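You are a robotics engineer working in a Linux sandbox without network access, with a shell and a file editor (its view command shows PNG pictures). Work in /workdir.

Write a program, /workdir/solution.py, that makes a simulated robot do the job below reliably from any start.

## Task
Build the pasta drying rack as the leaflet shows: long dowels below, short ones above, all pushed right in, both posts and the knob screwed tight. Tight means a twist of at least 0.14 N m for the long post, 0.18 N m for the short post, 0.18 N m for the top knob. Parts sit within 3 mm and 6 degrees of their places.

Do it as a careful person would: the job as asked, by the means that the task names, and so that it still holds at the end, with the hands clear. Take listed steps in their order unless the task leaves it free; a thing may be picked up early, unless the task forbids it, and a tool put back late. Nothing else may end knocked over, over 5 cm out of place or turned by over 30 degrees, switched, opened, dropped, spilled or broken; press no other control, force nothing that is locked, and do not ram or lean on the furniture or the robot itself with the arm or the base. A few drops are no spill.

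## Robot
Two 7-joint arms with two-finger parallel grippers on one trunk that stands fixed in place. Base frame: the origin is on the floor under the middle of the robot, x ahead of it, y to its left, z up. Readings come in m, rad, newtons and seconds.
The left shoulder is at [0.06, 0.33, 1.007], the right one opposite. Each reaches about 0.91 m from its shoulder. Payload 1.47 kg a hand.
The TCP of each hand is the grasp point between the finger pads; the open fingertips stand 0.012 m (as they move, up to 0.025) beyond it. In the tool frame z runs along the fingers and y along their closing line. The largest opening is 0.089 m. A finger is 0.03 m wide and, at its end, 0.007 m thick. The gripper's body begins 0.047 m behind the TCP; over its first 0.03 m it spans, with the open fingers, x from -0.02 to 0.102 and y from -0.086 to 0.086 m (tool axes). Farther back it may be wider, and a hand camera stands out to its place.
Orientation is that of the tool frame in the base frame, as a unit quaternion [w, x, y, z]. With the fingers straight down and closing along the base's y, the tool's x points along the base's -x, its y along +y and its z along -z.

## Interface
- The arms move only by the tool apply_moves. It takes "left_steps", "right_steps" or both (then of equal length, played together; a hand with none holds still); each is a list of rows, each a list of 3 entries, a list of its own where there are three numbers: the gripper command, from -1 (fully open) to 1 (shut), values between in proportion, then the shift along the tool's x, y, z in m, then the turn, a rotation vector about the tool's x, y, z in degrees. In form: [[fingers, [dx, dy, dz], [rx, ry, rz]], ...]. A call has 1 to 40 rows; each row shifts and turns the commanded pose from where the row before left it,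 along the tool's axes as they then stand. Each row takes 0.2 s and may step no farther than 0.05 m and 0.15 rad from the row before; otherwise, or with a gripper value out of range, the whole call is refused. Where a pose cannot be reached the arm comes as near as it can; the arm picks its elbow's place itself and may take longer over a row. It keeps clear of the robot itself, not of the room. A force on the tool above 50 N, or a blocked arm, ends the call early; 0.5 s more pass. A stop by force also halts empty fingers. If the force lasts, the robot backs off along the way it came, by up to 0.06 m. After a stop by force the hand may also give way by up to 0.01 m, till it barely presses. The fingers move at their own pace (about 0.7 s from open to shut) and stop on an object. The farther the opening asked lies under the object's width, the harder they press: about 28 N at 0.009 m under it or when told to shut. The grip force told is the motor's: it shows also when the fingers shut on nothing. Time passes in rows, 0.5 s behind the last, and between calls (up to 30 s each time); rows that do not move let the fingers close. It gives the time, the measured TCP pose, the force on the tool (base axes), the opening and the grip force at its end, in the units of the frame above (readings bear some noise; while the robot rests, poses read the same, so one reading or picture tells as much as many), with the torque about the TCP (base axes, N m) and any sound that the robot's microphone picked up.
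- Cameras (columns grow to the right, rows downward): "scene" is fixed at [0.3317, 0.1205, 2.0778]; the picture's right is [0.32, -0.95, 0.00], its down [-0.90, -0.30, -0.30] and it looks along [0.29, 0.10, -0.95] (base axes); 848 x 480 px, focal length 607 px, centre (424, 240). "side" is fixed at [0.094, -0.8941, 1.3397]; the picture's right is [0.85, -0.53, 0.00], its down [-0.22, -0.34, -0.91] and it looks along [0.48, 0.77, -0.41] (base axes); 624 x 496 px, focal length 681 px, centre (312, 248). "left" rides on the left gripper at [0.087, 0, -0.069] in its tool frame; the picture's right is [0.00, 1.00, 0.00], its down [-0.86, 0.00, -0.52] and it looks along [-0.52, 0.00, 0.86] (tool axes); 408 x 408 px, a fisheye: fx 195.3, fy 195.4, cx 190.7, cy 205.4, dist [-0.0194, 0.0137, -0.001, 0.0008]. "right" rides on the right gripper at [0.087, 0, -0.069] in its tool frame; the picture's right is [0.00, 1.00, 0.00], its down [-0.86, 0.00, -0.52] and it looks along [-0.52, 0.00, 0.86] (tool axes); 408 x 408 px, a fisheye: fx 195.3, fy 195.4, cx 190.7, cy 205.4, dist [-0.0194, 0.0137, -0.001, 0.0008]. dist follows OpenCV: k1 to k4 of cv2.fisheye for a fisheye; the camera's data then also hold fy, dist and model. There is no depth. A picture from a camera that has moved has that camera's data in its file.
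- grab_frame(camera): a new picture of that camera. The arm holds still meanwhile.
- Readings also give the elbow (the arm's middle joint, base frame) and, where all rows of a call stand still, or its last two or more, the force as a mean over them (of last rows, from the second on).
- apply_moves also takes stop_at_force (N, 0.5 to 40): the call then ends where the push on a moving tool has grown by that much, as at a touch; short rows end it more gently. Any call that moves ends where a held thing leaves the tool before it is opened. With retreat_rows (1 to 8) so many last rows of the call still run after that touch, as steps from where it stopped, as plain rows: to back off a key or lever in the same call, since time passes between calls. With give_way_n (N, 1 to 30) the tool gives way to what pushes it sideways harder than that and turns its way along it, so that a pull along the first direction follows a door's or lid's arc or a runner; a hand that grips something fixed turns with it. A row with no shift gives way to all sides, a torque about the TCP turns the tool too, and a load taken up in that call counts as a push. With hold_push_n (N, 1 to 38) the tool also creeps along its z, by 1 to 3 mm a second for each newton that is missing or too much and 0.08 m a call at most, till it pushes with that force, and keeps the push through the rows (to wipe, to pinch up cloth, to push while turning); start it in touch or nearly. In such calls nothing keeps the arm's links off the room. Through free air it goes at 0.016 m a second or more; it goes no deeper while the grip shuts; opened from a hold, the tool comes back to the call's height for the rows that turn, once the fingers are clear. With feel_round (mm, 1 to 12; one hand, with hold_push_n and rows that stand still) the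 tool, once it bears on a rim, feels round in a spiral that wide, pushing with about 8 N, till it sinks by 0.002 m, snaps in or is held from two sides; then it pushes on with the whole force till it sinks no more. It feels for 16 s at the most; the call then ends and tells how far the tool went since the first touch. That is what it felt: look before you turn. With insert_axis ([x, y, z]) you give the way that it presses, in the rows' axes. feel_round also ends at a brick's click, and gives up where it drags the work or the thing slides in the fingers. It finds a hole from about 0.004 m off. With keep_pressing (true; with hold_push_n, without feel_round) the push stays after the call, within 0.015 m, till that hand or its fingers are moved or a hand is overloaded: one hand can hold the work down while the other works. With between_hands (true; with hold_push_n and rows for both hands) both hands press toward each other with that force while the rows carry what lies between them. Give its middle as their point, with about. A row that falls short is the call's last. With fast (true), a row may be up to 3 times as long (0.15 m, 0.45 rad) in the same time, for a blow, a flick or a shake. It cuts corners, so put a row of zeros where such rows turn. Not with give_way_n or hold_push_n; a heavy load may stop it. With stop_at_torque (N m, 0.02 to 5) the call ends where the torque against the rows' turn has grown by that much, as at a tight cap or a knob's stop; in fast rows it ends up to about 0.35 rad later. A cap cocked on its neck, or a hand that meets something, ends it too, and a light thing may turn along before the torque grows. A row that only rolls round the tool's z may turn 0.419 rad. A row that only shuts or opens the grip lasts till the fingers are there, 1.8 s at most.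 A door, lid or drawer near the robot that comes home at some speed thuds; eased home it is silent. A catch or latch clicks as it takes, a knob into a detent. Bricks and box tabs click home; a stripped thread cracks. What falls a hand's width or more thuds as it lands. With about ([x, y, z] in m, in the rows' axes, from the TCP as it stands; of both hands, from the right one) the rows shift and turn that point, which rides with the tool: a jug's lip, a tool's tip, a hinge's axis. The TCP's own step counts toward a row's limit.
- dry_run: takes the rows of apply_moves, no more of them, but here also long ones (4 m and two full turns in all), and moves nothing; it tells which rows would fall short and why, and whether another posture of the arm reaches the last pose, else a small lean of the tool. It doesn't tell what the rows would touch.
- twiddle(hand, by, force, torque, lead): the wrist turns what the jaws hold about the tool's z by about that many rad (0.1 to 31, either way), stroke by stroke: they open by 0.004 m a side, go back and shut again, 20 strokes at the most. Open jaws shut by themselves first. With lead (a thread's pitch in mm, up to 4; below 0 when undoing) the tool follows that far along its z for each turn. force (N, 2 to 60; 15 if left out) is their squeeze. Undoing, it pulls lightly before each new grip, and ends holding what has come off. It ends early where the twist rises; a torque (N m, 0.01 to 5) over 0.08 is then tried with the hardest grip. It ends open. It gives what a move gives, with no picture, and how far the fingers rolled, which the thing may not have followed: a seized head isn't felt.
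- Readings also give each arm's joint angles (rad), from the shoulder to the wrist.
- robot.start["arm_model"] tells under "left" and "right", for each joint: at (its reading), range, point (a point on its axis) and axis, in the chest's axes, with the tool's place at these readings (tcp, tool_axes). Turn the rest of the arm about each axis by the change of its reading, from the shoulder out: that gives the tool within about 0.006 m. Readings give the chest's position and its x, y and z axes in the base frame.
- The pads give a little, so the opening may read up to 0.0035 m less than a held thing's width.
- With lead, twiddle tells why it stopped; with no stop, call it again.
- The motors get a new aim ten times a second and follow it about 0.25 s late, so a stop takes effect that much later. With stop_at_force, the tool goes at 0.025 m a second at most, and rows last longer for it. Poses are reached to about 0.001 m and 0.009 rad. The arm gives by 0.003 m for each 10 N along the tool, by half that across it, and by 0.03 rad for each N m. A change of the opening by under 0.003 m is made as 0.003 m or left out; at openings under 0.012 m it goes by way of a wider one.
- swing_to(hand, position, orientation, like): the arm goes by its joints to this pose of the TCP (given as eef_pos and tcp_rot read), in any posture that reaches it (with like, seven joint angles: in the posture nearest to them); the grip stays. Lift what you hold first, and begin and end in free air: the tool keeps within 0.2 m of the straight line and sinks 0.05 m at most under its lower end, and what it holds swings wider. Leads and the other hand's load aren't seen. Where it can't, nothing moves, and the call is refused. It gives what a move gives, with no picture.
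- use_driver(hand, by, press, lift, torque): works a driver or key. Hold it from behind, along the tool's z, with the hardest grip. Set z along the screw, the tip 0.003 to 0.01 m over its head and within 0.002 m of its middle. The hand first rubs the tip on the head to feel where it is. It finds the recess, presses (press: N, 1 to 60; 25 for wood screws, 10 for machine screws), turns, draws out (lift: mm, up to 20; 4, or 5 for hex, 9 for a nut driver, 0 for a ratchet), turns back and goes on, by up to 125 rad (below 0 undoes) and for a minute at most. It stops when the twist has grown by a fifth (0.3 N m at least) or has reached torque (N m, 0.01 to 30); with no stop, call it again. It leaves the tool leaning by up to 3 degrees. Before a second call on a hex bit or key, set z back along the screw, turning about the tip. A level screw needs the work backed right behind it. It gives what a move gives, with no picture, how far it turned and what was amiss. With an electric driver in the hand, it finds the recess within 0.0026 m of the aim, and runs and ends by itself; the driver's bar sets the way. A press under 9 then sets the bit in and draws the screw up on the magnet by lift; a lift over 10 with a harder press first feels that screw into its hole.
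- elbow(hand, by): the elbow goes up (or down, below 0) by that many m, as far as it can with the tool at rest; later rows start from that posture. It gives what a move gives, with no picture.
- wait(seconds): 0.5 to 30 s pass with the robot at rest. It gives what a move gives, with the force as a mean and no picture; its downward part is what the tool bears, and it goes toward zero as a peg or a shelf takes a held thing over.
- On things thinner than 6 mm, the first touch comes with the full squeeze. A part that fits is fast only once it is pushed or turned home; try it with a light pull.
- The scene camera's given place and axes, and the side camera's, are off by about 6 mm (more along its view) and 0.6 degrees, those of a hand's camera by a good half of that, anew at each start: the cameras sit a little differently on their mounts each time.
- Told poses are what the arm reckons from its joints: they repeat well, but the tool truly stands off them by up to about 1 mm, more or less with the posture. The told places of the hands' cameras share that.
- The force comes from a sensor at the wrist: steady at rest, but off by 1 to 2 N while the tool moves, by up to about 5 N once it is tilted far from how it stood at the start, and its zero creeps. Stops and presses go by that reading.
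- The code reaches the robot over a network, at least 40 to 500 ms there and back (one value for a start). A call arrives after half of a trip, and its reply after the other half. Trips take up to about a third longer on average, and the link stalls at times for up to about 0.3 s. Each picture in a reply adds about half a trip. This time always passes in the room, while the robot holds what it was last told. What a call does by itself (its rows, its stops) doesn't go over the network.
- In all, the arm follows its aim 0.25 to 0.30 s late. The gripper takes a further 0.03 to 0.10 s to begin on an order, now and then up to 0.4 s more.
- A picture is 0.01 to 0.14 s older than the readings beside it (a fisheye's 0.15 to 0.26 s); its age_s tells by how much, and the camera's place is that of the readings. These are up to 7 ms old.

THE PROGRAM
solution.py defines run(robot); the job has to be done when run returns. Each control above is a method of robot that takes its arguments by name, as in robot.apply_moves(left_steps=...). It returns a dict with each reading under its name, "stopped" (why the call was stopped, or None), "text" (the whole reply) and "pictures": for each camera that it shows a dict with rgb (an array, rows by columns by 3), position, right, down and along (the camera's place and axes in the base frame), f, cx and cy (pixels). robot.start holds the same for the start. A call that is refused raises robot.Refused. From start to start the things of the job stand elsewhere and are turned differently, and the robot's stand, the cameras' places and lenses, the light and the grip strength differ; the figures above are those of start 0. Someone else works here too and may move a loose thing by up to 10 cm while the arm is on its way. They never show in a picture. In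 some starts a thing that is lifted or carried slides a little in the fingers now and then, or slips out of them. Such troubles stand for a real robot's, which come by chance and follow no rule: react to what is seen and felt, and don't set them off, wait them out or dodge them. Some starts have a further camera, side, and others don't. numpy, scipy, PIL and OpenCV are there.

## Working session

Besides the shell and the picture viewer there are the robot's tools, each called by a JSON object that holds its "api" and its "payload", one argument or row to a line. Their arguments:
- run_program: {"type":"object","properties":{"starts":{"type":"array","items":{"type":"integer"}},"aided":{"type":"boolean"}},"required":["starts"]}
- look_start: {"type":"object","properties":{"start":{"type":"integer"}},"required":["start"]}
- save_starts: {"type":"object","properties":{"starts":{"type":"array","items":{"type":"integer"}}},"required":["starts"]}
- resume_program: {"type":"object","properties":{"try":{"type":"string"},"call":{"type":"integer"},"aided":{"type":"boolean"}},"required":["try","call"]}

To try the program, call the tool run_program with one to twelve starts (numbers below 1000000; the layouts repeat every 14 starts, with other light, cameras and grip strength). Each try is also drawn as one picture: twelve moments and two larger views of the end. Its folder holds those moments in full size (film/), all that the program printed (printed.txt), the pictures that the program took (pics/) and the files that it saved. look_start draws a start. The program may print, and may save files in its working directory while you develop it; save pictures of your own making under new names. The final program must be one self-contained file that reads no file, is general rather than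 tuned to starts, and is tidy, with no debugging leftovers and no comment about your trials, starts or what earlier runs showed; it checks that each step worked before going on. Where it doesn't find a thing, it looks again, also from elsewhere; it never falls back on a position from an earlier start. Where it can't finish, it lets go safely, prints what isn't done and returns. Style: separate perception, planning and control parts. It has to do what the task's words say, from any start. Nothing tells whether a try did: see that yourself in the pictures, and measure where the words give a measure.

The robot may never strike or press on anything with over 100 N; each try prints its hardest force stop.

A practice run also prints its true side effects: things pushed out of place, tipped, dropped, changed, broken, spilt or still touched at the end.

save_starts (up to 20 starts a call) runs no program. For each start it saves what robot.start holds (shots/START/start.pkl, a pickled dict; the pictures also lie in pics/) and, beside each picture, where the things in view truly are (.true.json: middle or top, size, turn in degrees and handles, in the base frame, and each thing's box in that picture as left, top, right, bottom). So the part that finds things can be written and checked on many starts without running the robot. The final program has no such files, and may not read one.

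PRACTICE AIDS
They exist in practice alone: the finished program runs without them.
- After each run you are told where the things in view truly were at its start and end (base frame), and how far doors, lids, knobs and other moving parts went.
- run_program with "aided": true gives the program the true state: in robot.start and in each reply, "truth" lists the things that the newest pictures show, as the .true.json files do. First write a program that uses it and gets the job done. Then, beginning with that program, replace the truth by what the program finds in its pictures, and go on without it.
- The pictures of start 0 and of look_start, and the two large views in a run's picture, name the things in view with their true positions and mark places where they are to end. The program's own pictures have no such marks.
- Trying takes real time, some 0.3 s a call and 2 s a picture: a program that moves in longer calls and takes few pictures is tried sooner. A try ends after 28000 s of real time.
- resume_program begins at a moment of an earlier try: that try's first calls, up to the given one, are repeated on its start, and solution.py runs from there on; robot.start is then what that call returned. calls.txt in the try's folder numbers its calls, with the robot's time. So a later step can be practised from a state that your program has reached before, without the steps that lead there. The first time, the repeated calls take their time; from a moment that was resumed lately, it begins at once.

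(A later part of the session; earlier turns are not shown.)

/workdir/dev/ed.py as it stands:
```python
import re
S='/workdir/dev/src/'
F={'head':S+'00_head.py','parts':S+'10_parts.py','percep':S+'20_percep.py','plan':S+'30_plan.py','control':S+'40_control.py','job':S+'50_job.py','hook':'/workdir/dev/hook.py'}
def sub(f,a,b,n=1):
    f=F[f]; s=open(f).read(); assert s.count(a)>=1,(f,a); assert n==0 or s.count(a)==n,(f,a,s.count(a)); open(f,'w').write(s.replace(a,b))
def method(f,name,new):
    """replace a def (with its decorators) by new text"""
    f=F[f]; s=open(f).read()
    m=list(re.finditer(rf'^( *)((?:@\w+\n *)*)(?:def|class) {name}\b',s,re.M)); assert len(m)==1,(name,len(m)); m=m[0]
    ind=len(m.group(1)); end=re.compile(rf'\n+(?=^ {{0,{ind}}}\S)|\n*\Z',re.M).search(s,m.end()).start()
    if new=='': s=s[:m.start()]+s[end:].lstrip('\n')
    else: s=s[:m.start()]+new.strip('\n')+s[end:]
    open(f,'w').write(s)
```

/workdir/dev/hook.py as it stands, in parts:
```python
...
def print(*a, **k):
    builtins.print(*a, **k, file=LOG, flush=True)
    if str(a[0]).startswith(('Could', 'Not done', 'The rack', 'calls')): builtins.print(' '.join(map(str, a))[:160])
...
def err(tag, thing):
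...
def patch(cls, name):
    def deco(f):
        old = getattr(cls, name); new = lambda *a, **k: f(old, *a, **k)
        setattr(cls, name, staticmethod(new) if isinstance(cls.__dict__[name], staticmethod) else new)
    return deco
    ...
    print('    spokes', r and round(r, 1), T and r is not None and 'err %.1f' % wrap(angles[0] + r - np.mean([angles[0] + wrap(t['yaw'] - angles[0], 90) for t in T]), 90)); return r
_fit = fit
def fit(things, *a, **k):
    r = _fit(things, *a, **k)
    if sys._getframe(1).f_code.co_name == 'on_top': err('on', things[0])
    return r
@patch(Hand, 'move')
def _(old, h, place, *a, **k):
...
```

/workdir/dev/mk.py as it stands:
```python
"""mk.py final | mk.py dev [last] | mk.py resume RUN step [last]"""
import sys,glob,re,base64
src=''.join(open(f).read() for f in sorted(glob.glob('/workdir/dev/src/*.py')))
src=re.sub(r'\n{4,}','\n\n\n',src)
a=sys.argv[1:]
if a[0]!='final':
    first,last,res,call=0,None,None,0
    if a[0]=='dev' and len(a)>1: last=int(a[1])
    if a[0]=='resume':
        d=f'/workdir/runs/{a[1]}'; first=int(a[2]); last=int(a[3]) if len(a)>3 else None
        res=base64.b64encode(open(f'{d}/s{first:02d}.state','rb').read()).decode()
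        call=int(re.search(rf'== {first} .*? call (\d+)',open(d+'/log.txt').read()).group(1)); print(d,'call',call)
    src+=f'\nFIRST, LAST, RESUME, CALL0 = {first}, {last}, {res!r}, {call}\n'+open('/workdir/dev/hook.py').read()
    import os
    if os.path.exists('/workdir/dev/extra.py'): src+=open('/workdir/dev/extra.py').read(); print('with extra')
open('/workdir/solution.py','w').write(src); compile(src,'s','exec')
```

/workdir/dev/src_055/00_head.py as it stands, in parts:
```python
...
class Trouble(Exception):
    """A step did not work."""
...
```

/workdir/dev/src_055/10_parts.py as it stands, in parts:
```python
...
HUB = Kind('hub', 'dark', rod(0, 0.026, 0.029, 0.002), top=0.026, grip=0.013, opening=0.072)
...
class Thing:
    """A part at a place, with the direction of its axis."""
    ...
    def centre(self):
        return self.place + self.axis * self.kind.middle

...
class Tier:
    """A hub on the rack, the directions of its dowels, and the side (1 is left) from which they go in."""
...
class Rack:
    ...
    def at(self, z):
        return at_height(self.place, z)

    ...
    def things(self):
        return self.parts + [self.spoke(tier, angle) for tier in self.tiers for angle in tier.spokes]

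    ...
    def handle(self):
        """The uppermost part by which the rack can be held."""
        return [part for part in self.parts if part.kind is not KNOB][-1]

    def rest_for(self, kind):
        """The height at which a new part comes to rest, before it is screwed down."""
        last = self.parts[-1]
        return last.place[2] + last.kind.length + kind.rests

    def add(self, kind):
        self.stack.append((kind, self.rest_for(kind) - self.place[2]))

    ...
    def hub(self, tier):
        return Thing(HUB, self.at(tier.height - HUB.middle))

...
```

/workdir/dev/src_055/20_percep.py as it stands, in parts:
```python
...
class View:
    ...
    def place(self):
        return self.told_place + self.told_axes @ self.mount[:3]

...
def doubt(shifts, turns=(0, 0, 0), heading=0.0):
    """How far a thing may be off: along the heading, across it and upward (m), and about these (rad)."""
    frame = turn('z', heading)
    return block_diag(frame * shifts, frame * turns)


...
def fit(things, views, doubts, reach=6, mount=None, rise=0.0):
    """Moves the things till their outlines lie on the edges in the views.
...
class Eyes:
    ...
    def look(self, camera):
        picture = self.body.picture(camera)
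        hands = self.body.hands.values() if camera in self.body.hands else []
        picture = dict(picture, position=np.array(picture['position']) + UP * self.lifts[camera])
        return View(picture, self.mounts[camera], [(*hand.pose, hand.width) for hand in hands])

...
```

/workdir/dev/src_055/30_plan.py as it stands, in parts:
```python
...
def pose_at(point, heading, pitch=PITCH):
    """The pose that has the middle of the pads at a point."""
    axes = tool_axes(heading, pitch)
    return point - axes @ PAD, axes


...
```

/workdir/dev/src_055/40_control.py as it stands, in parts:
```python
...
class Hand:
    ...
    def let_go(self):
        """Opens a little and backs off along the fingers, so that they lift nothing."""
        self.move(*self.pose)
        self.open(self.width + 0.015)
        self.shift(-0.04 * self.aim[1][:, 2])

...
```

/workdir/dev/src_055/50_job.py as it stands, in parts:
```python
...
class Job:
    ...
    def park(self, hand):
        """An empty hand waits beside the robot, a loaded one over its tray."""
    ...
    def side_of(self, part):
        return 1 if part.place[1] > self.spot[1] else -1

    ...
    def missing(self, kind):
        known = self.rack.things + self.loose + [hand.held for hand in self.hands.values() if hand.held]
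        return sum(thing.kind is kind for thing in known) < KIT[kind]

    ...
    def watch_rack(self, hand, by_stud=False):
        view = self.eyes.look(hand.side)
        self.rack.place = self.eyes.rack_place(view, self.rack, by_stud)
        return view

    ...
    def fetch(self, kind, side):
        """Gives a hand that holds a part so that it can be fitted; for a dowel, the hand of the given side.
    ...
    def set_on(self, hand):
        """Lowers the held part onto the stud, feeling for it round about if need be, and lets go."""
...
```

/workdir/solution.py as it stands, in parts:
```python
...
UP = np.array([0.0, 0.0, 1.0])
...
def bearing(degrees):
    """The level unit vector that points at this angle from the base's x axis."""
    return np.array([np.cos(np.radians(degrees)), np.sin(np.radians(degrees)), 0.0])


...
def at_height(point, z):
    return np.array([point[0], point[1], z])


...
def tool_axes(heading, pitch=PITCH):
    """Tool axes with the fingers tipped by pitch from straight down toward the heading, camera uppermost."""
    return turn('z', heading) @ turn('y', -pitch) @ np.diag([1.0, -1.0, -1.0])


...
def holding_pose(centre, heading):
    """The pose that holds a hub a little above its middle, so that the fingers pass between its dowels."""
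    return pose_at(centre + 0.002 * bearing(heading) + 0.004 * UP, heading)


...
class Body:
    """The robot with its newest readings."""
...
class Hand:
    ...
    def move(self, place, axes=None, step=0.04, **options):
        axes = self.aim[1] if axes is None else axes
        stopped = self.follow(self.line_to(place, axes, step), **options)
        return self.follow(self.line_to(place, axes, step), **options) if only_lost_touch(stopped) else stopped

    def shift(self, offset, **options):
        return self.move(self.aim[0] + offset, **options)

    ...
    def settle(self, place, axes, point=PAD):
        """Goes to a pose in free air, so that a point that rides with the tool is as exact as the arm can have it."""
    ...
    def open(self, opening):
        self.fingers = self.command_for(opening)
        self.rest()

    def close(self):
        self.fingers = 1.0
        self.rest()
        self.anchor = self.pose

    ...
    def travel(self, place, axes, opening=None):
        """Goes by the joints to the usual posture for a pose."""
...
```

{"api": "run_program", "payload": {
  "starts": [1004,1005,1006,1007],
  "aided": false
}}

```text
start 1004: the program ran to its end; ended at 1491 s after 1135 calls; force stops 0; side effects: none; picture: runs/055_start1004/film.png
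truly, at the start (base frame, m): drying rack foot middle [0.698, -0.01, 0.757], turned -99.0 degrees; hub middle [0.61, 0.205, 0.758], turned -90.0 degrees; long dowel middle [0.67, 0.27, 0.761], turned -90.0 degrees; long dowel middle [0.67, 0.31, 0.761], turned -90.0 degrees; long dowel middle [0.67, 0.35, 0.761], turned -90.0 degrees; long dowel middle [0.67, 0.39, 0.761], turned -90.0 degrees; hub middle [0.651, -0.197, 0.758], turned -98.0 degrees; short dowel middle [0.702, -0.269, 0.761], turned -98.0 degrees; short dowel middle [0.696, -0.309, 0.761], turned -98.0 degrees; short dowel middle [0.691, -0.348, 0.761], turned -98.0 degrees; short dowel middle [0.686, -0.388, 0.761], turned -98.0 degrees; long post middle [0.795, 0.21, 0.816], turned -90.0 degrees; short post middle [0.834, -0.226, 0.795], turned -98.0 degrees; top knob middle [0.744, -0.214, 0.763], turned -98.0 degrees; grey rack tray middle [0.723, -0.297, 0.749], turned -98.0 degrees; blue rack tray middle [0.695, 0.295, 0.749], turned -90.0 degrees
truly, at the end (base frame, m): drying rack foot middle [0.598, -0.004, 0.757], turned -83.0 degrees; hub middle [0.598, -0.004, 0.88], turned 147.0 degrees; long dowel middle [0.647, 0.069, 0.878], turned 146.0 degrees; long dowel middle [0.673, -0.05, 0.878], turned 59.0 degrees; long dowel middle [0.55, -0.078, 0.879], turned -33.0 degrees; long dowel middle [0.524, 0.043, 0.878], turned -123.0 degrees; hub middle [0.598, -0.005, 0.968], turned 15.0 degrees; short dowel middle [0.663, 0.014, 0.967], turned 106.0 degrees; short dowel middle [0.58, 0.061, 0.968], turned -165.0 degrees; short dowel middle [0.532, -0.023, 0.969], turned -74.0 degrees; short dowel middle [0.617, -0.07, 0.968], turned 16.0 degrees; long post middle [0.598, -0.004,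 0.834], turned -106.0 degrees; short post middle [0.598, -0.004, 0.943], turned -50.0 degrees; top knob middle [0.598, -0.004, 0.999], turned -83.0 degrees
truly, parts that move: white pizza box left side turns from 90 (shut) to 0 (open) degrees: 0 at the start, 0 to 0 on the way, 0 at the end; white pizza box left front ear turns from 90 (shut) to 0 (open) degrees: -0 at the start, -0 to -0 on the way, -0 at the end; white pizza box left back ear turns from 90 (shut) to 0 (open) degrees: 0 at the start, 0 to 0 on the way, 0 at the end
The rack is built.

start 1005: the program ran to its end; ended at 1432 s after 1169 calls; force stops 0; side effects: none; picture: runs/055_start1005/film.png
truly, at the start (base frame, m): drying rack foot middle [0.695, 0.037, 0.757], turned 177.0 degrees; hub middle [0.614, 0.232, 0.758], turned -86.0 degrees; long dowel middle [0.67, 0.301, 0.761], turned -86.0 degrees; long dowel middle [0.667, 0.341, 0.761], turned -86.0 degrees; long dowel middle [0.664, 0.381, 0.761], turned -86.0 degrees; long dowel middle [0.662, 0.421, 0.761], turned -86.0 degrees; hub middle [0.644, -0.143, 0.758], turned -100.0 degrees; short dowel middle [0.691, -0.217, 0.761], turned -100.0 degrees; short dowel middle [0.684, -0.256, 0.761], turned -100.0 degrees; short dowel middle [0.677, -0.296, 0.761], turned -100.0 degrees; short dowel middle [0.67, -0.335, 0.761], turned -100.0 degrees; long post middle [0.798, 0.249, 0.816], turned -86.0 degrees; short post middle [0.825, -0.18, 0.795], turned -100.0 degrees; top knob middle [0.736, -0.164, 0.763], turned -100.0 degrees; grey rack tray middle [0.712, -0.246, 0.749], turned -100.0 degrees
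truly, at the end (base frame, m): drying rack foot middle [0.601, 0.033, 0.757], turned 174.0 degrees; hub middle [0.6, 0.033, 0.88], turned 130.0 degrees; long dowel middle [0.671, 0.089, 0.878], turned 128.0 degrees; long dowel middle [0.657, -0.035, 0.878], turned 40.0 degrees; long dowel middle [0.532, -0.023, 0.879], turned -51.0 degrees; long dowel middle [0.544, 0.103, 0.878], turned -141.0 degrees; hub middle [0.601, 0.033, 0.968], turned -5.0 degrees; short dowel middle [0.669, 0.026, 0.968], turned 85.0 degrees; short dowel middle [0.606, 0.101, 0.968], turned 176.0 degrees; short dowel middle [0.533, 0.039, 0.968], turned -94.0 degrees; short dowel middle [0.595, -0.035, 0.967], turned -5.0 degrees; long post middle [0.601, 0.033, 0.834], turned -124.0 degrees; short post middle [0.601, 0.033, 0.943], turned -91.0 degrees; top knob middle [0.601, 0.033, 0.999], turned -129.0 degrees
Could not push long dowel 1 in: the dowel does not go home.
The rack is built.

start 1006: the program ran to its end; ended at 1262 s after 908 calls; force stops 0; side effects: none; picture: runs/055_start1006/film.png
truly, at the start (base frame, m): drying rack foot middle [0.72, 0.155, 0.757], turned -176.0 degrees; hub middle [0.606, 0.361, 0.758], turned -98.0 degrees; long dowel middle [0.674, 0.417, 0.761], turned -98.0 degrees; long dowel middle [0.68, 0.457, 0.761], turned -98.0 degrees; long dowel middle [0.685, 0.496, 0.761], turned -98.0 degrees; long dowel middle [0.691, 0.536, 0.761], turned -98.0 degrees; hub middle [0.61, -0.055, 0.758], turned -90.0 degrees; short dowel middle [0.67, -0.12, 0.761], turned -90.0 degrees; short dowel middle [0.67, -0.16, 0.761], turned -90.0 degrees; short dowel middle [0.67, -0.2, 0.761], turned -90.0 degrees; short dowel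 middle [0.67, -0.24, 0.761], turned -90.0 degrees; long post middle [0.79, 0.34, 0.816], turned -98.0 degrees; short post middle [0.795, -0.06, 0.795], turned -90.0 degrees; top knob middle [0.705, -0.06, 0.763], turned -90.0 degrees; blue rack tray middle [0.702, 0.438, 0.749], turned -98.0 degrees
truly, at the end (base frame, m): drying rack foot middle [0.607, 0.154, 0.757], turned 179.0 degrees; hub middle [0.607, 0.154, 0.88], turned 130.0 degrees; long dowel middle [0.673, 0.212, 0.878], turned 131.0 degrees; long dowel middle [0.663, 0.086, 0.879], turned 39.0 degrees; long dowel middle [0.54, 0.097, 0.879], turned -50.0 degrees; long dowel middle [0.551, 0.222, 0.88], turned -141.0 degrees; hub middle [0.608, 0.155, 0.986], turned -46.0 degrees; short dowel middle [0.67, -0.12, 0.761], turned -90.0 degrees; short dowel middle [0.67, -0.16, 0.761], turned -90.0 degrees; short dowel middle [0.67, -0.2, 0.761], turned -90.0 degrees; short dowel middle [0.67, -0.24, 0.761], turned -90.0 degrees; long post middle [0.607, 0.154, 0.834], turned -145.0 degrees; short post middle [0.607, 0.154, 0.943], turned -86.0 degrees; top knob middle [0.705, -0.06, 0.763], turned -90.0 degrees
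Could not slide a hub onto the short post: the hub has not stayed on the rack.
Could not slide a hub onto the short post: no hub is to be seen.
Could not turn a hole of that hub to the side: the right camera sees no hole in the hub.
Could not turn a hole of that hub to the side: the right camera sees no hole in the hub.
Could not turn a hole of that hub to the side: the right camera sees no hole in the hub.
Could not turn a hole of that hub to the side: the right camera sees no hole in the hub.
Could not turn a hole of that hub to the side: the right camera sees no hole in the hub.
Could not turn a hole of that hub to the side: the right camera sees no hole in the hub.
Not done: turn a hole of that hub to the side; push short dowel 1 in; turn the hub on; push short dowel 2 in; turn the hub on; push short dowel 3 in; turn the hub on; push short dowel 4 in; turn the hub on; stagger the tiers; set the top knob on; see that the tiers are still staggered; screw the top knob tight

start 1007: the program ran to its end; ended at 1960 s after 1661 calls; force stops 0; side effects: none; picture: runs/055_start1007/film.png
truly, at the start (base frame, m): drying rack foot middle [0.733, 0.12, 0.757], turned 166.0 degrees; hub middle [0.615, 0.309, 0.758], turned -89.0 degrees; long dowel middle [0.674, 0.375, 0.761], turned -89.0 degrees; long dowel middle [0.674, 0.415, 0.761], turned -89.0 degrees; long dowel middle [0.673, 0.455, 0.761], turned -89.0 degrees; long dowel middle [0.673, 0.495, 0.761], turned -89.0 degrees; hub middle [0.657, -0.091, 0.758], turned -104.0 degrees; short dowel middle [0.699, -0.169, 0.761], turned -104.0 degrees; short dowel middle [0.689, -0.208, 0.761], turned -104.0 degrees; short dowel middle [0.68, -0.246, 0.761], turned -104.0 degrees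; short dowel middle [0.67, -0.285, 0.761], turned -104.0 degrees; long post middle [0.8, 0.316, 0.816], turned -89.0 degrees; short post middle [0.835, -0.141, 0.795], turned -104.0 degrees; top knob middle [0.748, -0.119, 0.763], turned -104.0 degrees; grey rack tray middle [0.717, -0.199, 0.749], turned -104.0 degrees; blue rack tray middle [0.699, 0.4, 0.749], turned -89.0 degrees
truly, at the end (base frame, m): drying rack foot middle [0.605, 0.116, 0.757], turned 166.0 degrees; hub middle [0.605, 0.116, 0.88], turned 122.0 degrees; long dowel middle [0.681, 0.16, 0.878], turned 120.0 degrees; long dowel middle [0.651, 0.041, 0.877], turned 32.0 degrees; long dowel middle [0.531, 0.069, 0.878], turned -58.0 degrees; long dowel middle [0.558, 0.191, 0.878], turned -148.0 degrees; hub middle [0.605, 0.116, 0.968], turned -105.0 degrees; short dowel middle [0.671, 0.1, 0.967], turned 77.0 degrees; short dowel middle [0.622, 0.182, 0.967], turned 165.0 degrees; short dowel middle [0.539, 0.133, 0.967], turned -105.0 degrees; short dowel middle [0.59, 0.05, 0.969], turned -12.0 degrees; long post middle [0.605, 0.116, 0.834], turned -126.0 degrees; short post middle [0.605, 0.116, 0.943], turned -104.0 degrees; top knob middle [0.605, 0.116, 0.999], turned -114.0 degrees
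Could not set the long post on: the long post does not go on.
Could not push long dowel 1 in: the dowel does not go home.
Could not push long dowel 2 in: the dowel does not go home.
The rack is built.
```

```bash
cd /workdir; ls runs/055_start1006/pics | grep png | tail -30 | tr '\n' ' '; cat dev/pm.py; wc -l runs/055_start1006/calls.txt; head -3 runs/055_start1006/calls.txt | cut -c1-300; grep -n grab_frame runs/055_start1006/calls.txt | tail -26 | cut -c1-100
```

```text
788_left.png 795_right.png 801_right.png 806_right.png 813_left.png 821_right.png 825_right.png 829_right.png 837_left.png 843_left.png 847_left.png 852_right.png 855_right.png 858_right.png 864_left.png 869_left.png 874_left.png 879_left.png 885_left.png 890_left.png 895_left.png 900_left.png 905_left.png 914_left.png 918_right.png 929_right.png 938_right.png 947_right.png 956_right.png 965_right.png """pm.py RUN_startS call call ... : montage of a try's own pictures"""
import sys,glob,cv2,numpy as np
d='/workdir/runs/'+sys.argv[1]; ims=[]
for n in sys.argv[2:]:
    f=glob.glob(f'{d}/pics/{int(n):03d}_*.png')[0]; im=cv2.resize(cv2.imread(f),(408,408)); cv2.putText(im,f.split('/')[-1][:-4],(3,14),0,.5,(0,255,255),1); ims.append(im)
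c=min(4,len(ims))
while len(ims)%c: ims.append(ims[0]*0)
cv2.imwrite('/workdir/view/m.png',np.vstack([np.hstack(ims[i:i+c]) for i in range(0,len(ims),c)]))
908 runs/055_start1006/calls.txt
1 0.9 s apply_moves
2 2.6 s swing_to
3 4.2 s swing_to
754:754 1045.3 s grab_frame
762:762 1059.2 s grab_frame
766:766 1063.6 s grab_frame
770:770 1068.7 s grab_frame
778:778 1080.4 s grab_frame
783:783 1086.3 s grab_frame
787:787 1091.4 s grab_frame
792:792 1099.8 s grab_frame
795:795 1104.0 s grab_frame
798:798 1109.3 s grab_frame
804:804 1119.0 s grab_frame
809:809 1125.0 s grab_frame
814:814 1131.5 s grab_frame
819:819 1137.8 s grab_frame
824:824 1143.8 s grab_frame
829:829 1150.7 s grab_frame
834:834 1157.2 s grab_frame
839:839 1163.1 s grab_frame
844:844 1169.5 s grab_frame
853:853 1182.5 s grab_frame
857:857 1188.1 s grab_frame
867:867 1203.0 s grab_frame
876:876 1216.4 s grab_frame
885:885 1229.6 s grab_frame
894:894 1242.4 s grab_frame
903:903 1254.8 s grab_frame
```

```bash
cd /workdir && sed -n 742,790p runs/055_start1006/calls.txt | tr '\n' ';' | cut -c1-1500; ls runs/055_start1006/pics | grep png | tail -36 | head -8 | tr '\n' ' '; python dev/pm.py 055_start1006 787 788 795 801 806 813 914 918
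```

```text
742 1027.9 s grab_frame;743 1029.4 s apply_moves;744 1031.5 s swing_to;745 1032.9 s apply_moves;746 1034.1 s wait;747 1034.3 s grab_frame;748 1036.0 s apply_moves;749 1038.0 s swing_to;750 1040.3 s swing_to;751 1042.4 s swing_to;752 1043.9 s swing_to;753 1045.1 s wait;754 1045.3 s grab_frame;755 1048.8 s swing_to;756 1050.3 s swing_to;757 1052.5 s swing_to;758 1053.8 s swing_to;759 1055.6 s swing_to;760 1057.8 s apply_moves;761 1059.0 s wait;762 1059.2 s grab_frame;763 1060.7 s apply_moves;764 1062.2 s swing_to;765 1063.4 s wait;766 1063.6 s grab_frame;767 1065.2 s swing_to;768 1067.3 s apply_moves;769 1068.5 s wait;770 1068.7 s grab_frame;771 1070.2 s apply_moves;772 1072.7 s swing_to;773 1074.2 s swing_to;774 1075.5 s swing_to;775 1077.7 s swing_to;776 1079.0 s apply_moves;777 1080.2 s wait;778 1080.4 s grab_frame;779 1081.9 s apply_moves;780 1083.4 s swing_to;781 1084.9 s apply_moves;782 1086.1 s wait;783 1086.3 s grab_frame;784 1087.8 s apply_moves;785 1089.9 s swing_to;786 1091.1 s wait;787 1091.4 s grab_frame;788 1094.0 s swing_to;789 1095.7 s swing_to;790 1098.3 s swing_to;
755_right.png 760_right.png 766_right.png 771_right.png 776_right.png 781_right.png 788_left.png 795_right.png Traceback (most recent call last):
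  File "/workdir/dev/pm.py", line 5, in <module>
    f=glob.glob(f'{d}/pics/{int(n):03d}_*.png')[0]; im=cv2.resize(cv2.imread(f),(408,408)); cv2.putText(im,f.split('/')[-1][:-4],(3,14),0,.5,(0,255,255),1); ims.append(im)
      ~~~~~~~~~~~~~~~~~~~~~~~~~~~~~~~~~~~~~~~~~^^^
IndexError: list index out of range
```

View /workdir/view/m.png

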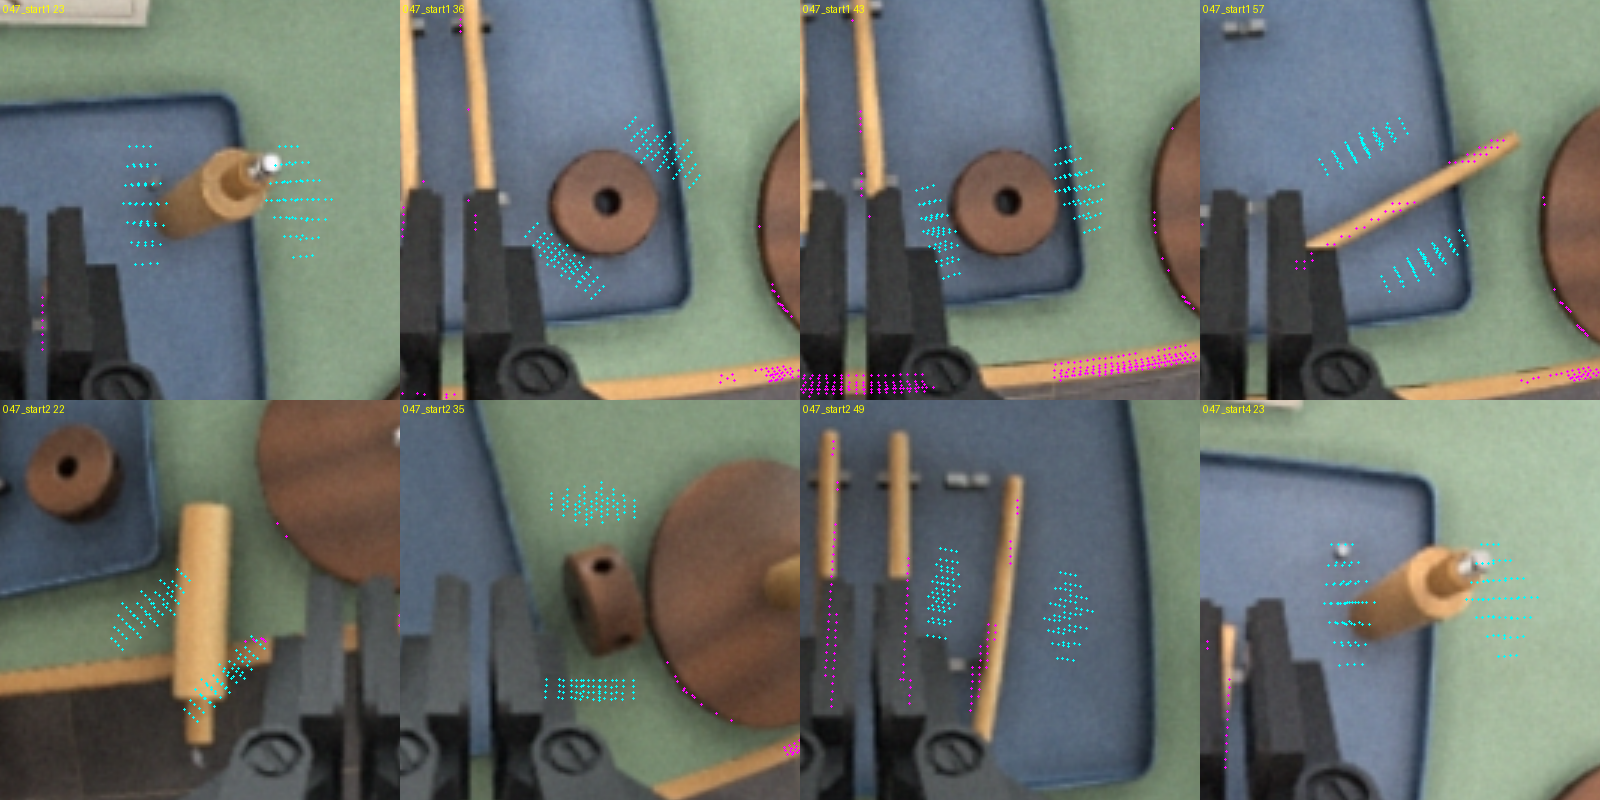

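```bash
cd /workdir && ls runs/055_start1006/pics | grep png | sort -n | tail -46 | head -18 | tr '\n' ' '; echo; sed -n 690,742p runs/055_start1006/calls.txt | awk '{printf "%s:%s:%s ",$1,$2,substr($4,1,5)}'
```

```text
685_right.png 701_right.png 703_left.png 713_left.png 723_left.png 729_scene.png 734_left.png 739_left.png 744_left.png 748_left.png 755_right.png 760_right.png 766_right.png 771_right.png 776_right.png 781_right.png 788_left.png 795_right.png 
690:952.3:wait 691:952.5:grab_ 692:955.3:swing 693:956.8:swing 694:958.4:swing 695:959.9:apply 696:961.3:apply 697:962.5:wait 698:962.7:grab_ 699:964.1:apply 700:965.8:swing 701:967.3:apply 702:968.5:wait 703:968.7:grab_ 704:970.2:apply 705:972.5:swing 706:973.9:apply 707:975.1:wait 708:975.4:grab_ 709:977.6:apply 710:979.7:swing 711:981.3:apply 712:982.5:wait 713:982.7:grab_ 714:984.3:apply 715:986.5:swing 716:988.6:apply 717:989.8:wait 718:990.0:grab_ 719:991.4:apply 720:993.5:swing 721:994.9:apply 722:996.1:wait 723:996.3:grab_ 724:997.9:apply 725:1000.8:swing 726:1002.3:swing 727:1004.6:swing 728:1006.3:swing 729:1007.5:wait 730:1007.7:grab_ 731:1011.3:swing 732:1013.6:swing 733:1015.9:swing 734:1017.5:swing 735:1018.8:apply 736:1020.0:wait 737:1020.3:grab_ 738:1022.5:apply 739:1024.2:swing 740:1026.4:apply 741:1027.7:wait 742:1027.9:grab_ 
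```

```bash
cd /workdir && ls runs/055_start1006/pics | grep png | sort -n | tail -52 | head -7 | tr '\n' ' '; P=$(ls runs/055_start1006/pics | grep png | sort -n | tail -50 | head -9 | cut -d_ -f1); python dev/pm.py 055_start1006 $P 914 918 965; sed -n 650,690p runs/055_start1006/calls.txt | awk '{printf "%s:%s:%s ",$1,$2,substr($4,1,5)}'
```

```text
602_right.png 616_right.png 618_left.png 627_left.png 635_left.png 682_right.png 685_right.png 650:893.9:apply 651:894.8:apply 652:897.6:apply 653:898.5:apply 654:899.7:apply 655:901.0:apply 656:902.2:wait 657:902.5:grab_ 658:903.5:apply 659:905.9:swing 660:906.8:apply 661:909.5:swing 662:910.7:swing 663:912.1:swing 664:915.1:swing 665:916.4:apply 666:917.6:wait 667:917.8:grab_ 668:918.9:apply 669:921.7:swing 670:923.4:apply 671:924.6:wait 672:924.8:grab_ 673:927.8:swing 674:929.3:apply 675:930.7:apply 676:931.9:wait 677:932.1:grab_ 678:933.6:apply 679:935.8:swing 680:937.3:apply 681:938.5:wait 682:938.7:grab_ 683:940.2:apply 684:942.8:swing 685:944.3:apply 686:945.5:wait 687:945.8:grab_ 688:947.4:apply 689:951.1:swing 690:952.3:wait 
```

View /workdir/view/m.png

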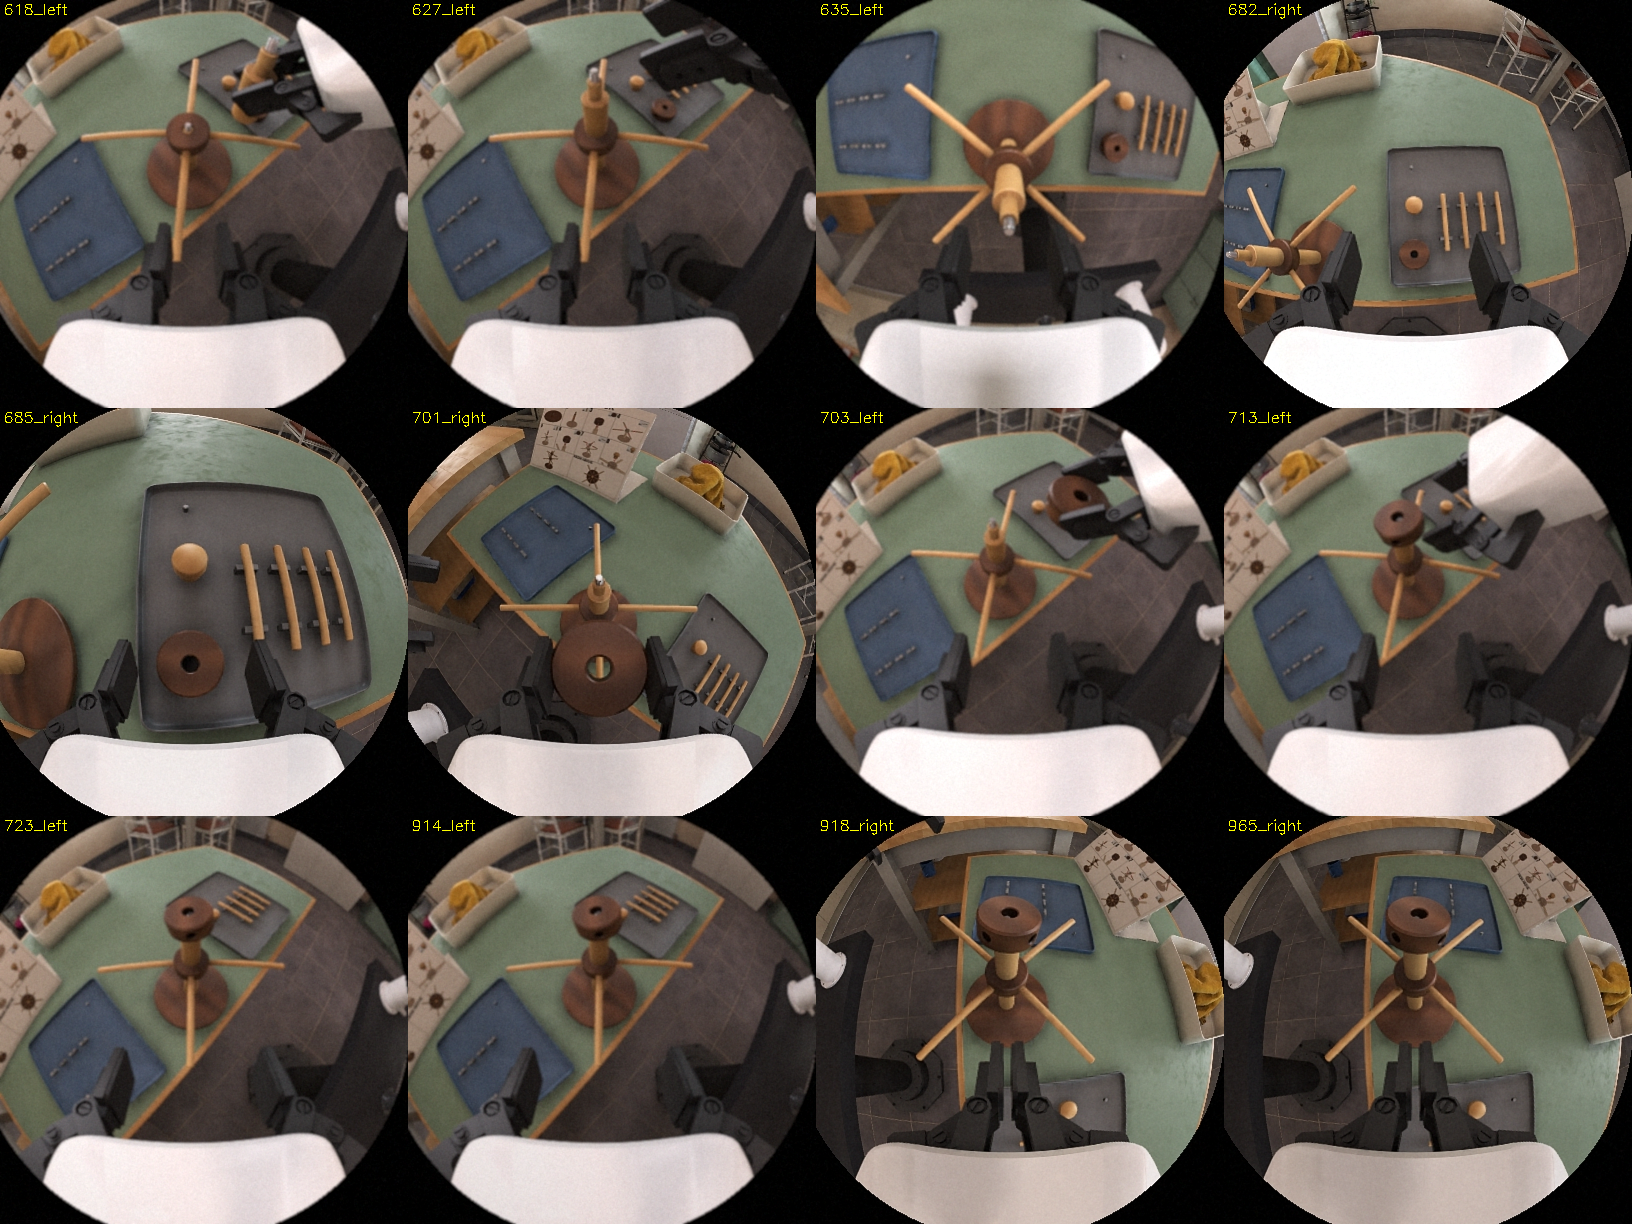

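```bash
cd /workdir && cat > dev/exp_hub.py <<'E'

np.set_printoptions(precision=1, suppress=True)
def run(robot):
    body = Body(robot); R, L = body.hands['right'], body.hands['left']
    def show(tag):
        r = robot.grab_frame(camera='scene'); T = r['truth']
        h = max([t for t in T if t['name'] == 'hub'], key=lambda t: t['centre'][2]); p = [t for t in T if t['name'] == 'short post']
        print(tag, 'hub', np.array(h['centre']) * 1000, h['tilt'], 'post', [(np.round(np.array(t['centre']) * 1000, 1).tolist(), t['tilt']) for t in p], 'FR', R.force, 'FL', L.force, 'w %.1f' % (R.width * 1000), np.round(R.torque, 2).tolist())
        return np.array(h['centre']), (np.array(p[0]['centre']) if p else None)
    show('stopped')
    R.move(*R.pose); R.open(0.075); show('opened')
    R.shift(0.03 * UP - 0.05 * bearing(40)); R.shift(0.05 * UP); R.travel(np.array([0.36, -0.48, 1.08]), tool_axes(0, 20))
    c, p = show('left alone'); c = at_height(p, c[2])
    L.travel(*holding_pose(c + UP * 0.06, -40), opening=0.08); L.settle(*holding_pose(c, -40)); L.close(); show('regripped')
    print(L.shift(UP * (0.968 - c[2] - 0.008), step=0.004, stop_at_force=9)); show('pushed')
    L.move(*L.pose); L.open(0.075); show('released')
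E
python dev/mk.py final; cat dev/exp_hub.py >> solution.py; sed -n 644,657p runs/055_start1006/calls.txt | tr '\n' ';'
```

```text
644 885.8 s wait;645 886.0 s grab_frame;646 887.3 s wait;647 887.5 s grab_frame;648 892.0 s apply_moves;649 893.0 s apply_moves;650 893.9 s apply_moves;651 894.8 s apply_moves;652 897.6 s apply_moves;653 898.5 s apply_moves;654 899.7 s apply_moves;655 901.0 s apply_moves;656 902.2 s wait;657 902.5 s grab_frame;
```

{"api": "resume_program", "payload": {
  "try": "055_start1006",
  "call": 652,
  "aided": true
}}

```text
start 1006: the program ran to its end; ended at 922 s after 21 calls; force stops 0; side effects: none; picture: runs/056_start1006/film.png
truly, at the start (base frame, m): drying rack foot middle [0.72, 0.155, 0.757], turned -176.0 degrees; hub middle [0.606, 0.361, 0.758], turned -98.0 degrees; long dowel middle [0.674, 0.417, 0.761], turned -98.0 degrees; long dowel middle [0.68, 0.457, 0.761], turned -98.0 degrees; long dowel middle [0.685, 0.496, 0.761], turned -98.0 degrees; long dowel middle [0.691, 0.536, 0.761], turned -98.0 degrees; hub middle [0.61, -0.055, 0.758], turned -90.0 degrees; short dowel middle [0.67, -0.12, 0.761], turned -90.0 degrees; short dowel middle [0.67, -0.16, 0.761], turned -90.0 degrees; short dowel middle [0.67, -0.2, 0.761], turned -90.0 degrees; short dowel middle [0.67, -0.24, 0.761], turned -90.0 degrees; long post middle [0.79, 0.34, 0.816], turned -98.0 degrees; short post middle [0.795, -0.06, 0.795], turned -90.0 degrees; top knob middle [0.705, -0.06, 0.763], turned -90.0 degrees; blue rack tray middle [0.702, 0.438, 0.749], turned -98.0 degrees
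truly, at the end (base frame, m): drying rack foot middle [0.607, 0.154, 0.757], turned 179.0 degrees; hub middle [0.607, 0.154, 0.88], turned 130.0 degrees; long dowel middle [0.673, 0.211, 0.878], turned 131.0 degrees; long dowel middle [0.663, 0.086, 0.879], turned 39.0 degrees; long dowel middle [0.54, 0.097, 0.879], turned -50.0 degrees; long dowel middle [0.551, 0.222, 0.88], turned -141.0 degrees; hub middle [0.607, 0.154, 0.968], turned -47.0 degrees; short dowel middle [0.67, -0.12, 0.761], turned -90.0 degrees; short dowel middle [0.67, -0.16, 0.761], turned -90.0 degrees; short dowel middle [0.67, -0.2, 0.761], turned -90.0 degrees; short dowel middle [0.67, -0.24, 0.761], turned -90.0 degrees; long post middle [0.607, 0.154, 0.834], turned -145.0 degrees; short post middle [0.607, 0.154, 0.943], turned -86.0 degrees; top knob middle [0.705, -0.06, 0.763], turned -90.0 degrees; blue rack tray middle [0.701, 0.432, 0.749], turned -98.0 degrees; grey rack tray middle [0.695, -0.145, 0.749], turned -90.0 degrees
stopped hub [608. 155. 985.] 9 post [([607.0, 154.0, 943.0], 0)] FR [-0.3 -0.8  0.7] FL [-0.2  0.   0.3] w 57.6 [0.1, -0.07, 0.04]
opened hub [608. 155. 986.] 9 post [([607.0, 154.0, 943.0], 0)] FR [ 0.2 -0.5  0.3] FL [-0.2 -0.1  0.3] w 74.9 [0.05, 0.05, 0.04]
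left alone hub [608. 155. 986.] 9 post [([607.0, 154.0, 943.0], 0)] FR [ 0.4 -0.5  0.5] FL [-0.1 -0.3  0.3] w 74.9 [0.07, 0.1, 0.01]
regripped hub [607. 153. 979.] 3 post [([607.0, 154.0, 943.0], 0)] FR [ 0.5 -0.1  0.7] FL [ 0.1  0.2 -0.1] w 74.9 [0.02, 0.13, 0.0]
stopped in row 7 (left hand): the force on the tool changed by as much as was asked; the commanded pose now lies on the row's line, as far along as the tool got
pushed hub [607. 153. 969.] 2 post [([607.0, 153.0, 943.0], 0)] FR [0.3 0.  1. ] FL [-0.8  1.1 -0.1] w 74.9 [0.0, 0.1, -0.01]
released hub [607. 154. 968.] 0 post [([607.0, 154.0, 943.0], 0)] FR [ 0.3 -0.3  0.6] FL [ 0.2 -0.2 -0.2] w 74.9 [0.05, 0.09, 0.01]
```

```bash
cd /workdir && cat > /tmp/e.py <<'E'
exec(open('/workdir/dev/ed.py').read())
method('percep','on_top','''
    @staticmethod
    def on_top(view, rack, kind):
        """A new part of a kind, as a view from the side shows it on the rack; or None. A hub may hang aslant."""
        parts = []
        for rise in (0, 0.012, 0.018, 0.024) if kind is HUB else (0,):
            parts.append(Thing(kind, rack.at(rack.rest_for(kind) + rise)))
            fit(parts[-1:], [view], [doubt((0.002, 0.002, 0.004), (0.08 * (rise > 0), 0.08 * (rise > 0), 0))])
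        return max((part for part in parts if part.support > 0.5), key=lambda part: part.support, default=None)
''')
method('job','mount','''
    def mount(self, kind, dowel=None):
        """Sets a part onto the top of the stack. A hub is for the given kind of dowels."""
        rack, hand = self.rack, self.hands[1 if self.tries % 2 else -1]
        side = 1 if sum(self.side_of(part) for part in self.loose if part.kind is dowel) > 0 else -1
        part = self.look_on_top(kind) if self.missing(kind) else None
        if part is None:
            hand = self.fetch(kind, side if dowel else 0)
            self.set_on(hand)
            hand = self.hands[-hand.sign]
            part = self.eyes.on_top(self.eyes.look(hand.side), rack, kind)
        if part is not None and kind is HUB and part.place[2] > rack.rest_for(kind) + 0.009:
            self.work_down(hand, part)
            part = self.look_on_top(kind)
        if part is None or (kind is HUB and part.place[2] > rack.rest_for(kind) + 0.009):
            raise Trouble(f'the {kind.name} does not sit on the rack')
        rack.add(kind)
        if dowel:
            rack.tiers.append(Tier(dowel, side, rack.handle.centre[2]))
''')
method('job','is_on_top','''
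    def look_on_top(self, kind):
        """A new part of a kind that is on the rack, or None."""
        hand, middle = self.hands[1], self.rack.at(self.rack.rest_for(kind) + kind.middle)
        self.park(self.hands[-1])
        hand.travel(*pose_at(at_height(middle, self.cruise) - 0.17 * bearing(-50), -50), opening=0.08)
        return self.eyes.on_top(self.watch_rack(hand), self.rack, kind)

    def work_down(self, hand, hub):
        """Frees a hub that has jammed aslant on its tenon: the pads set it straight, and take it down."""
        rack, heading = self.rack, -40 * hand.sign
        self.park(self.hands[-hand.sign])
        hand.travel(*holding_pose(rack.at(hub.top + 0.045), heading), opening=0.08)
        hand.settle(*holding_pose(rack.at(hub.centre[2]), heading))
        hand.close()
        hand.shift(UP * (rack.rest_for(HUB) - hub.place[2] - 0.008), step=0.004, stop_at_force=9)
        hand.let_go()
        self.rise(hand)
''')
E
python /tmp/e.py; cat dev/t16.py | head -30; cat runs/055_start1006/pics/713_left.json | head -c 600
```

```text
exec(open('/workdir/dev/t14.py').read().split("OLD=None")[0])
import os
def shot(s,cam='scene'):
    st=pickle.load(open(f'/workdir/shots/{s}/start.pkl','rb')); p=st['pictures'][cam]
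    v=View(p,np.zeros(6),grippers(st) if cam!='scene' else ()); v.raw=np.asarray(p['rgb']); v.state=st
    v.T=json.load(open(f'/workdir/shots/{s}/pics/000_{cam}.true.json'))['things']; v.truth=true_things(v.T); return v
def bare_eyes():
    hands={n:types.SimpleNamespace(chain=types.SimpleNamespace(shoulder=np.array([0.06,0.33*g,1.0])),held=None) for n,g in (('left',1),('right',-1))}
    return Eyes(types.SimpleNamespace(hands=hands))
{"position": [0.4928, 0.2269, 1.1782], "right": [-0.6409, -0.7676, 0.0007], "down": [-0.7582, 0.6329, -0.1566], "along": [0.1197, -0.101, -0.9877], "f": 195.3, "cx": 190.7, "cy": 205.4, "fy": 195.4, "dist": [-0.0194, 0.0137, -0.001, 0.0008], "model": "fisheye", "age_s": 0.184}
```

```bash
cd /workdir && cat > /tmp/e.py <<'E'
exec(open('/workdir/dev/ed.py').read())
sub('job',"if part is not None and kind is HUB and part.place[2] > rack.rest_for(kind) + 0.009:","if part is not None and rack.jams(part):")
sub('job',"if part is None or (kind is HUB and part.place[2] > rack.rest_for(kind) + 0.009):","if part is None or rack.jams(part):")
sub('parts','''    def add(self, kind):''','''    def jams(self, part):
        """Whether a new part is a hub that has stopped short of its seat."""
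        return part.kind is HUB and part.place[2] > self.rest_for(HUB) + 0.009

    def add(self, kind):''')
sub('hook','''_fit = fit
def fit(things, *a, **k):
    r = _fit(things, *a, **k)
    if sys._getframe(1).f_code.co_name == 'on_top': err('on', things[0])
    return r
''','''@patch(Eyes, 'on_top')
def _(old, *a):
    r = old(*a); err('on', r); return r
''')
E
python /tmp/e.py; python dev/mk.py final; head -40 dev/t14.py | cut -c1-220
```

```text
exec(open('/workdir/dev/tl.py').read())
import types,collections
np.set_printoptions(precision=1)
class H:
    def __init__(s,st,g,held): s.pose=g[:2]; s.held=held
    @property
    def load(s): return s.held.out_of(*s.pose)
def eyes_for(v):
    G=grippers(v.state); hands={n:H(v.state,G[i],v.job['hands'][s]['held']) for i,(n,s) in enumerate((('left',1),('right',-1)))}
    for n,h in hands.items(): h.chain=types.SimpleNamespace(shoulder=np.array([0.06,0.33*(1 if n=='left' else -1),1.0]))
    e=Eyes(types.SimpleNamespace(hands=hands)); vars(e).update(v.job['eyes']); return e
def files(runs,by):
    for r in runs:
        for f in sorted(glob.glob(f'/workdir/runs/{r}_start*/v*.pkl')):
            d=pickle.load(open(f,'rb'))
            if d['by'][0] in by: yield f
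OLD=None
if len(sys.argv)>2:
    import re,textwrap
    OLD=textwrap.dedent(re.search(r'    def rack_place.*?\n\n',open('/workdir/runs/033_start7/solution.py').read(),re.S).group(0))
if __name__=='__main__':
    res=collections.defaultdict(list)
    for f in files(sys.argv[1].split(','),('watch_rack','check_load','start_dowel')):
        try: v=loadv(f)
        except Exception as ex: continue
        r=v.job['job']['rack']
        if 'place' not in vars(r):
            vars(r).pop('top'); r.place=r.foot.place.copy(); r.stack=[(FOOT,0.0)]+[(k,z-r.place[2] if z>0.5 else z) for k,z in r.stack if k is not FOOT]
        if OLD: exec(OLD,globals()); Eyes.rack_place=rack_place
        e=eyes_for(v); top=r.parts[-1]
        T=[t for t in v.truth if t.kind is top.kind and np.linalg.norm(t.place-top.place)<0.03]
        if not T: continue
        for stud in (False,True):
            try: p=(e.rack_place(v,r,stud)-T[0].place)[:2]*1000
            except Trouble: p=np.array([99,99.])
            res[(stud,len(r.stack),'/'.join(v.by))].append((np.linalg.norm(p),f[14:]))
    for k in sorted(res):
        a=np.array([x[0] for x in res[k]]); print(k,len(a),'med %.1f max %.1f'%(np.median(a),a.max()),[x[1] for x in res[k] if x[0]>2][:4])
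```

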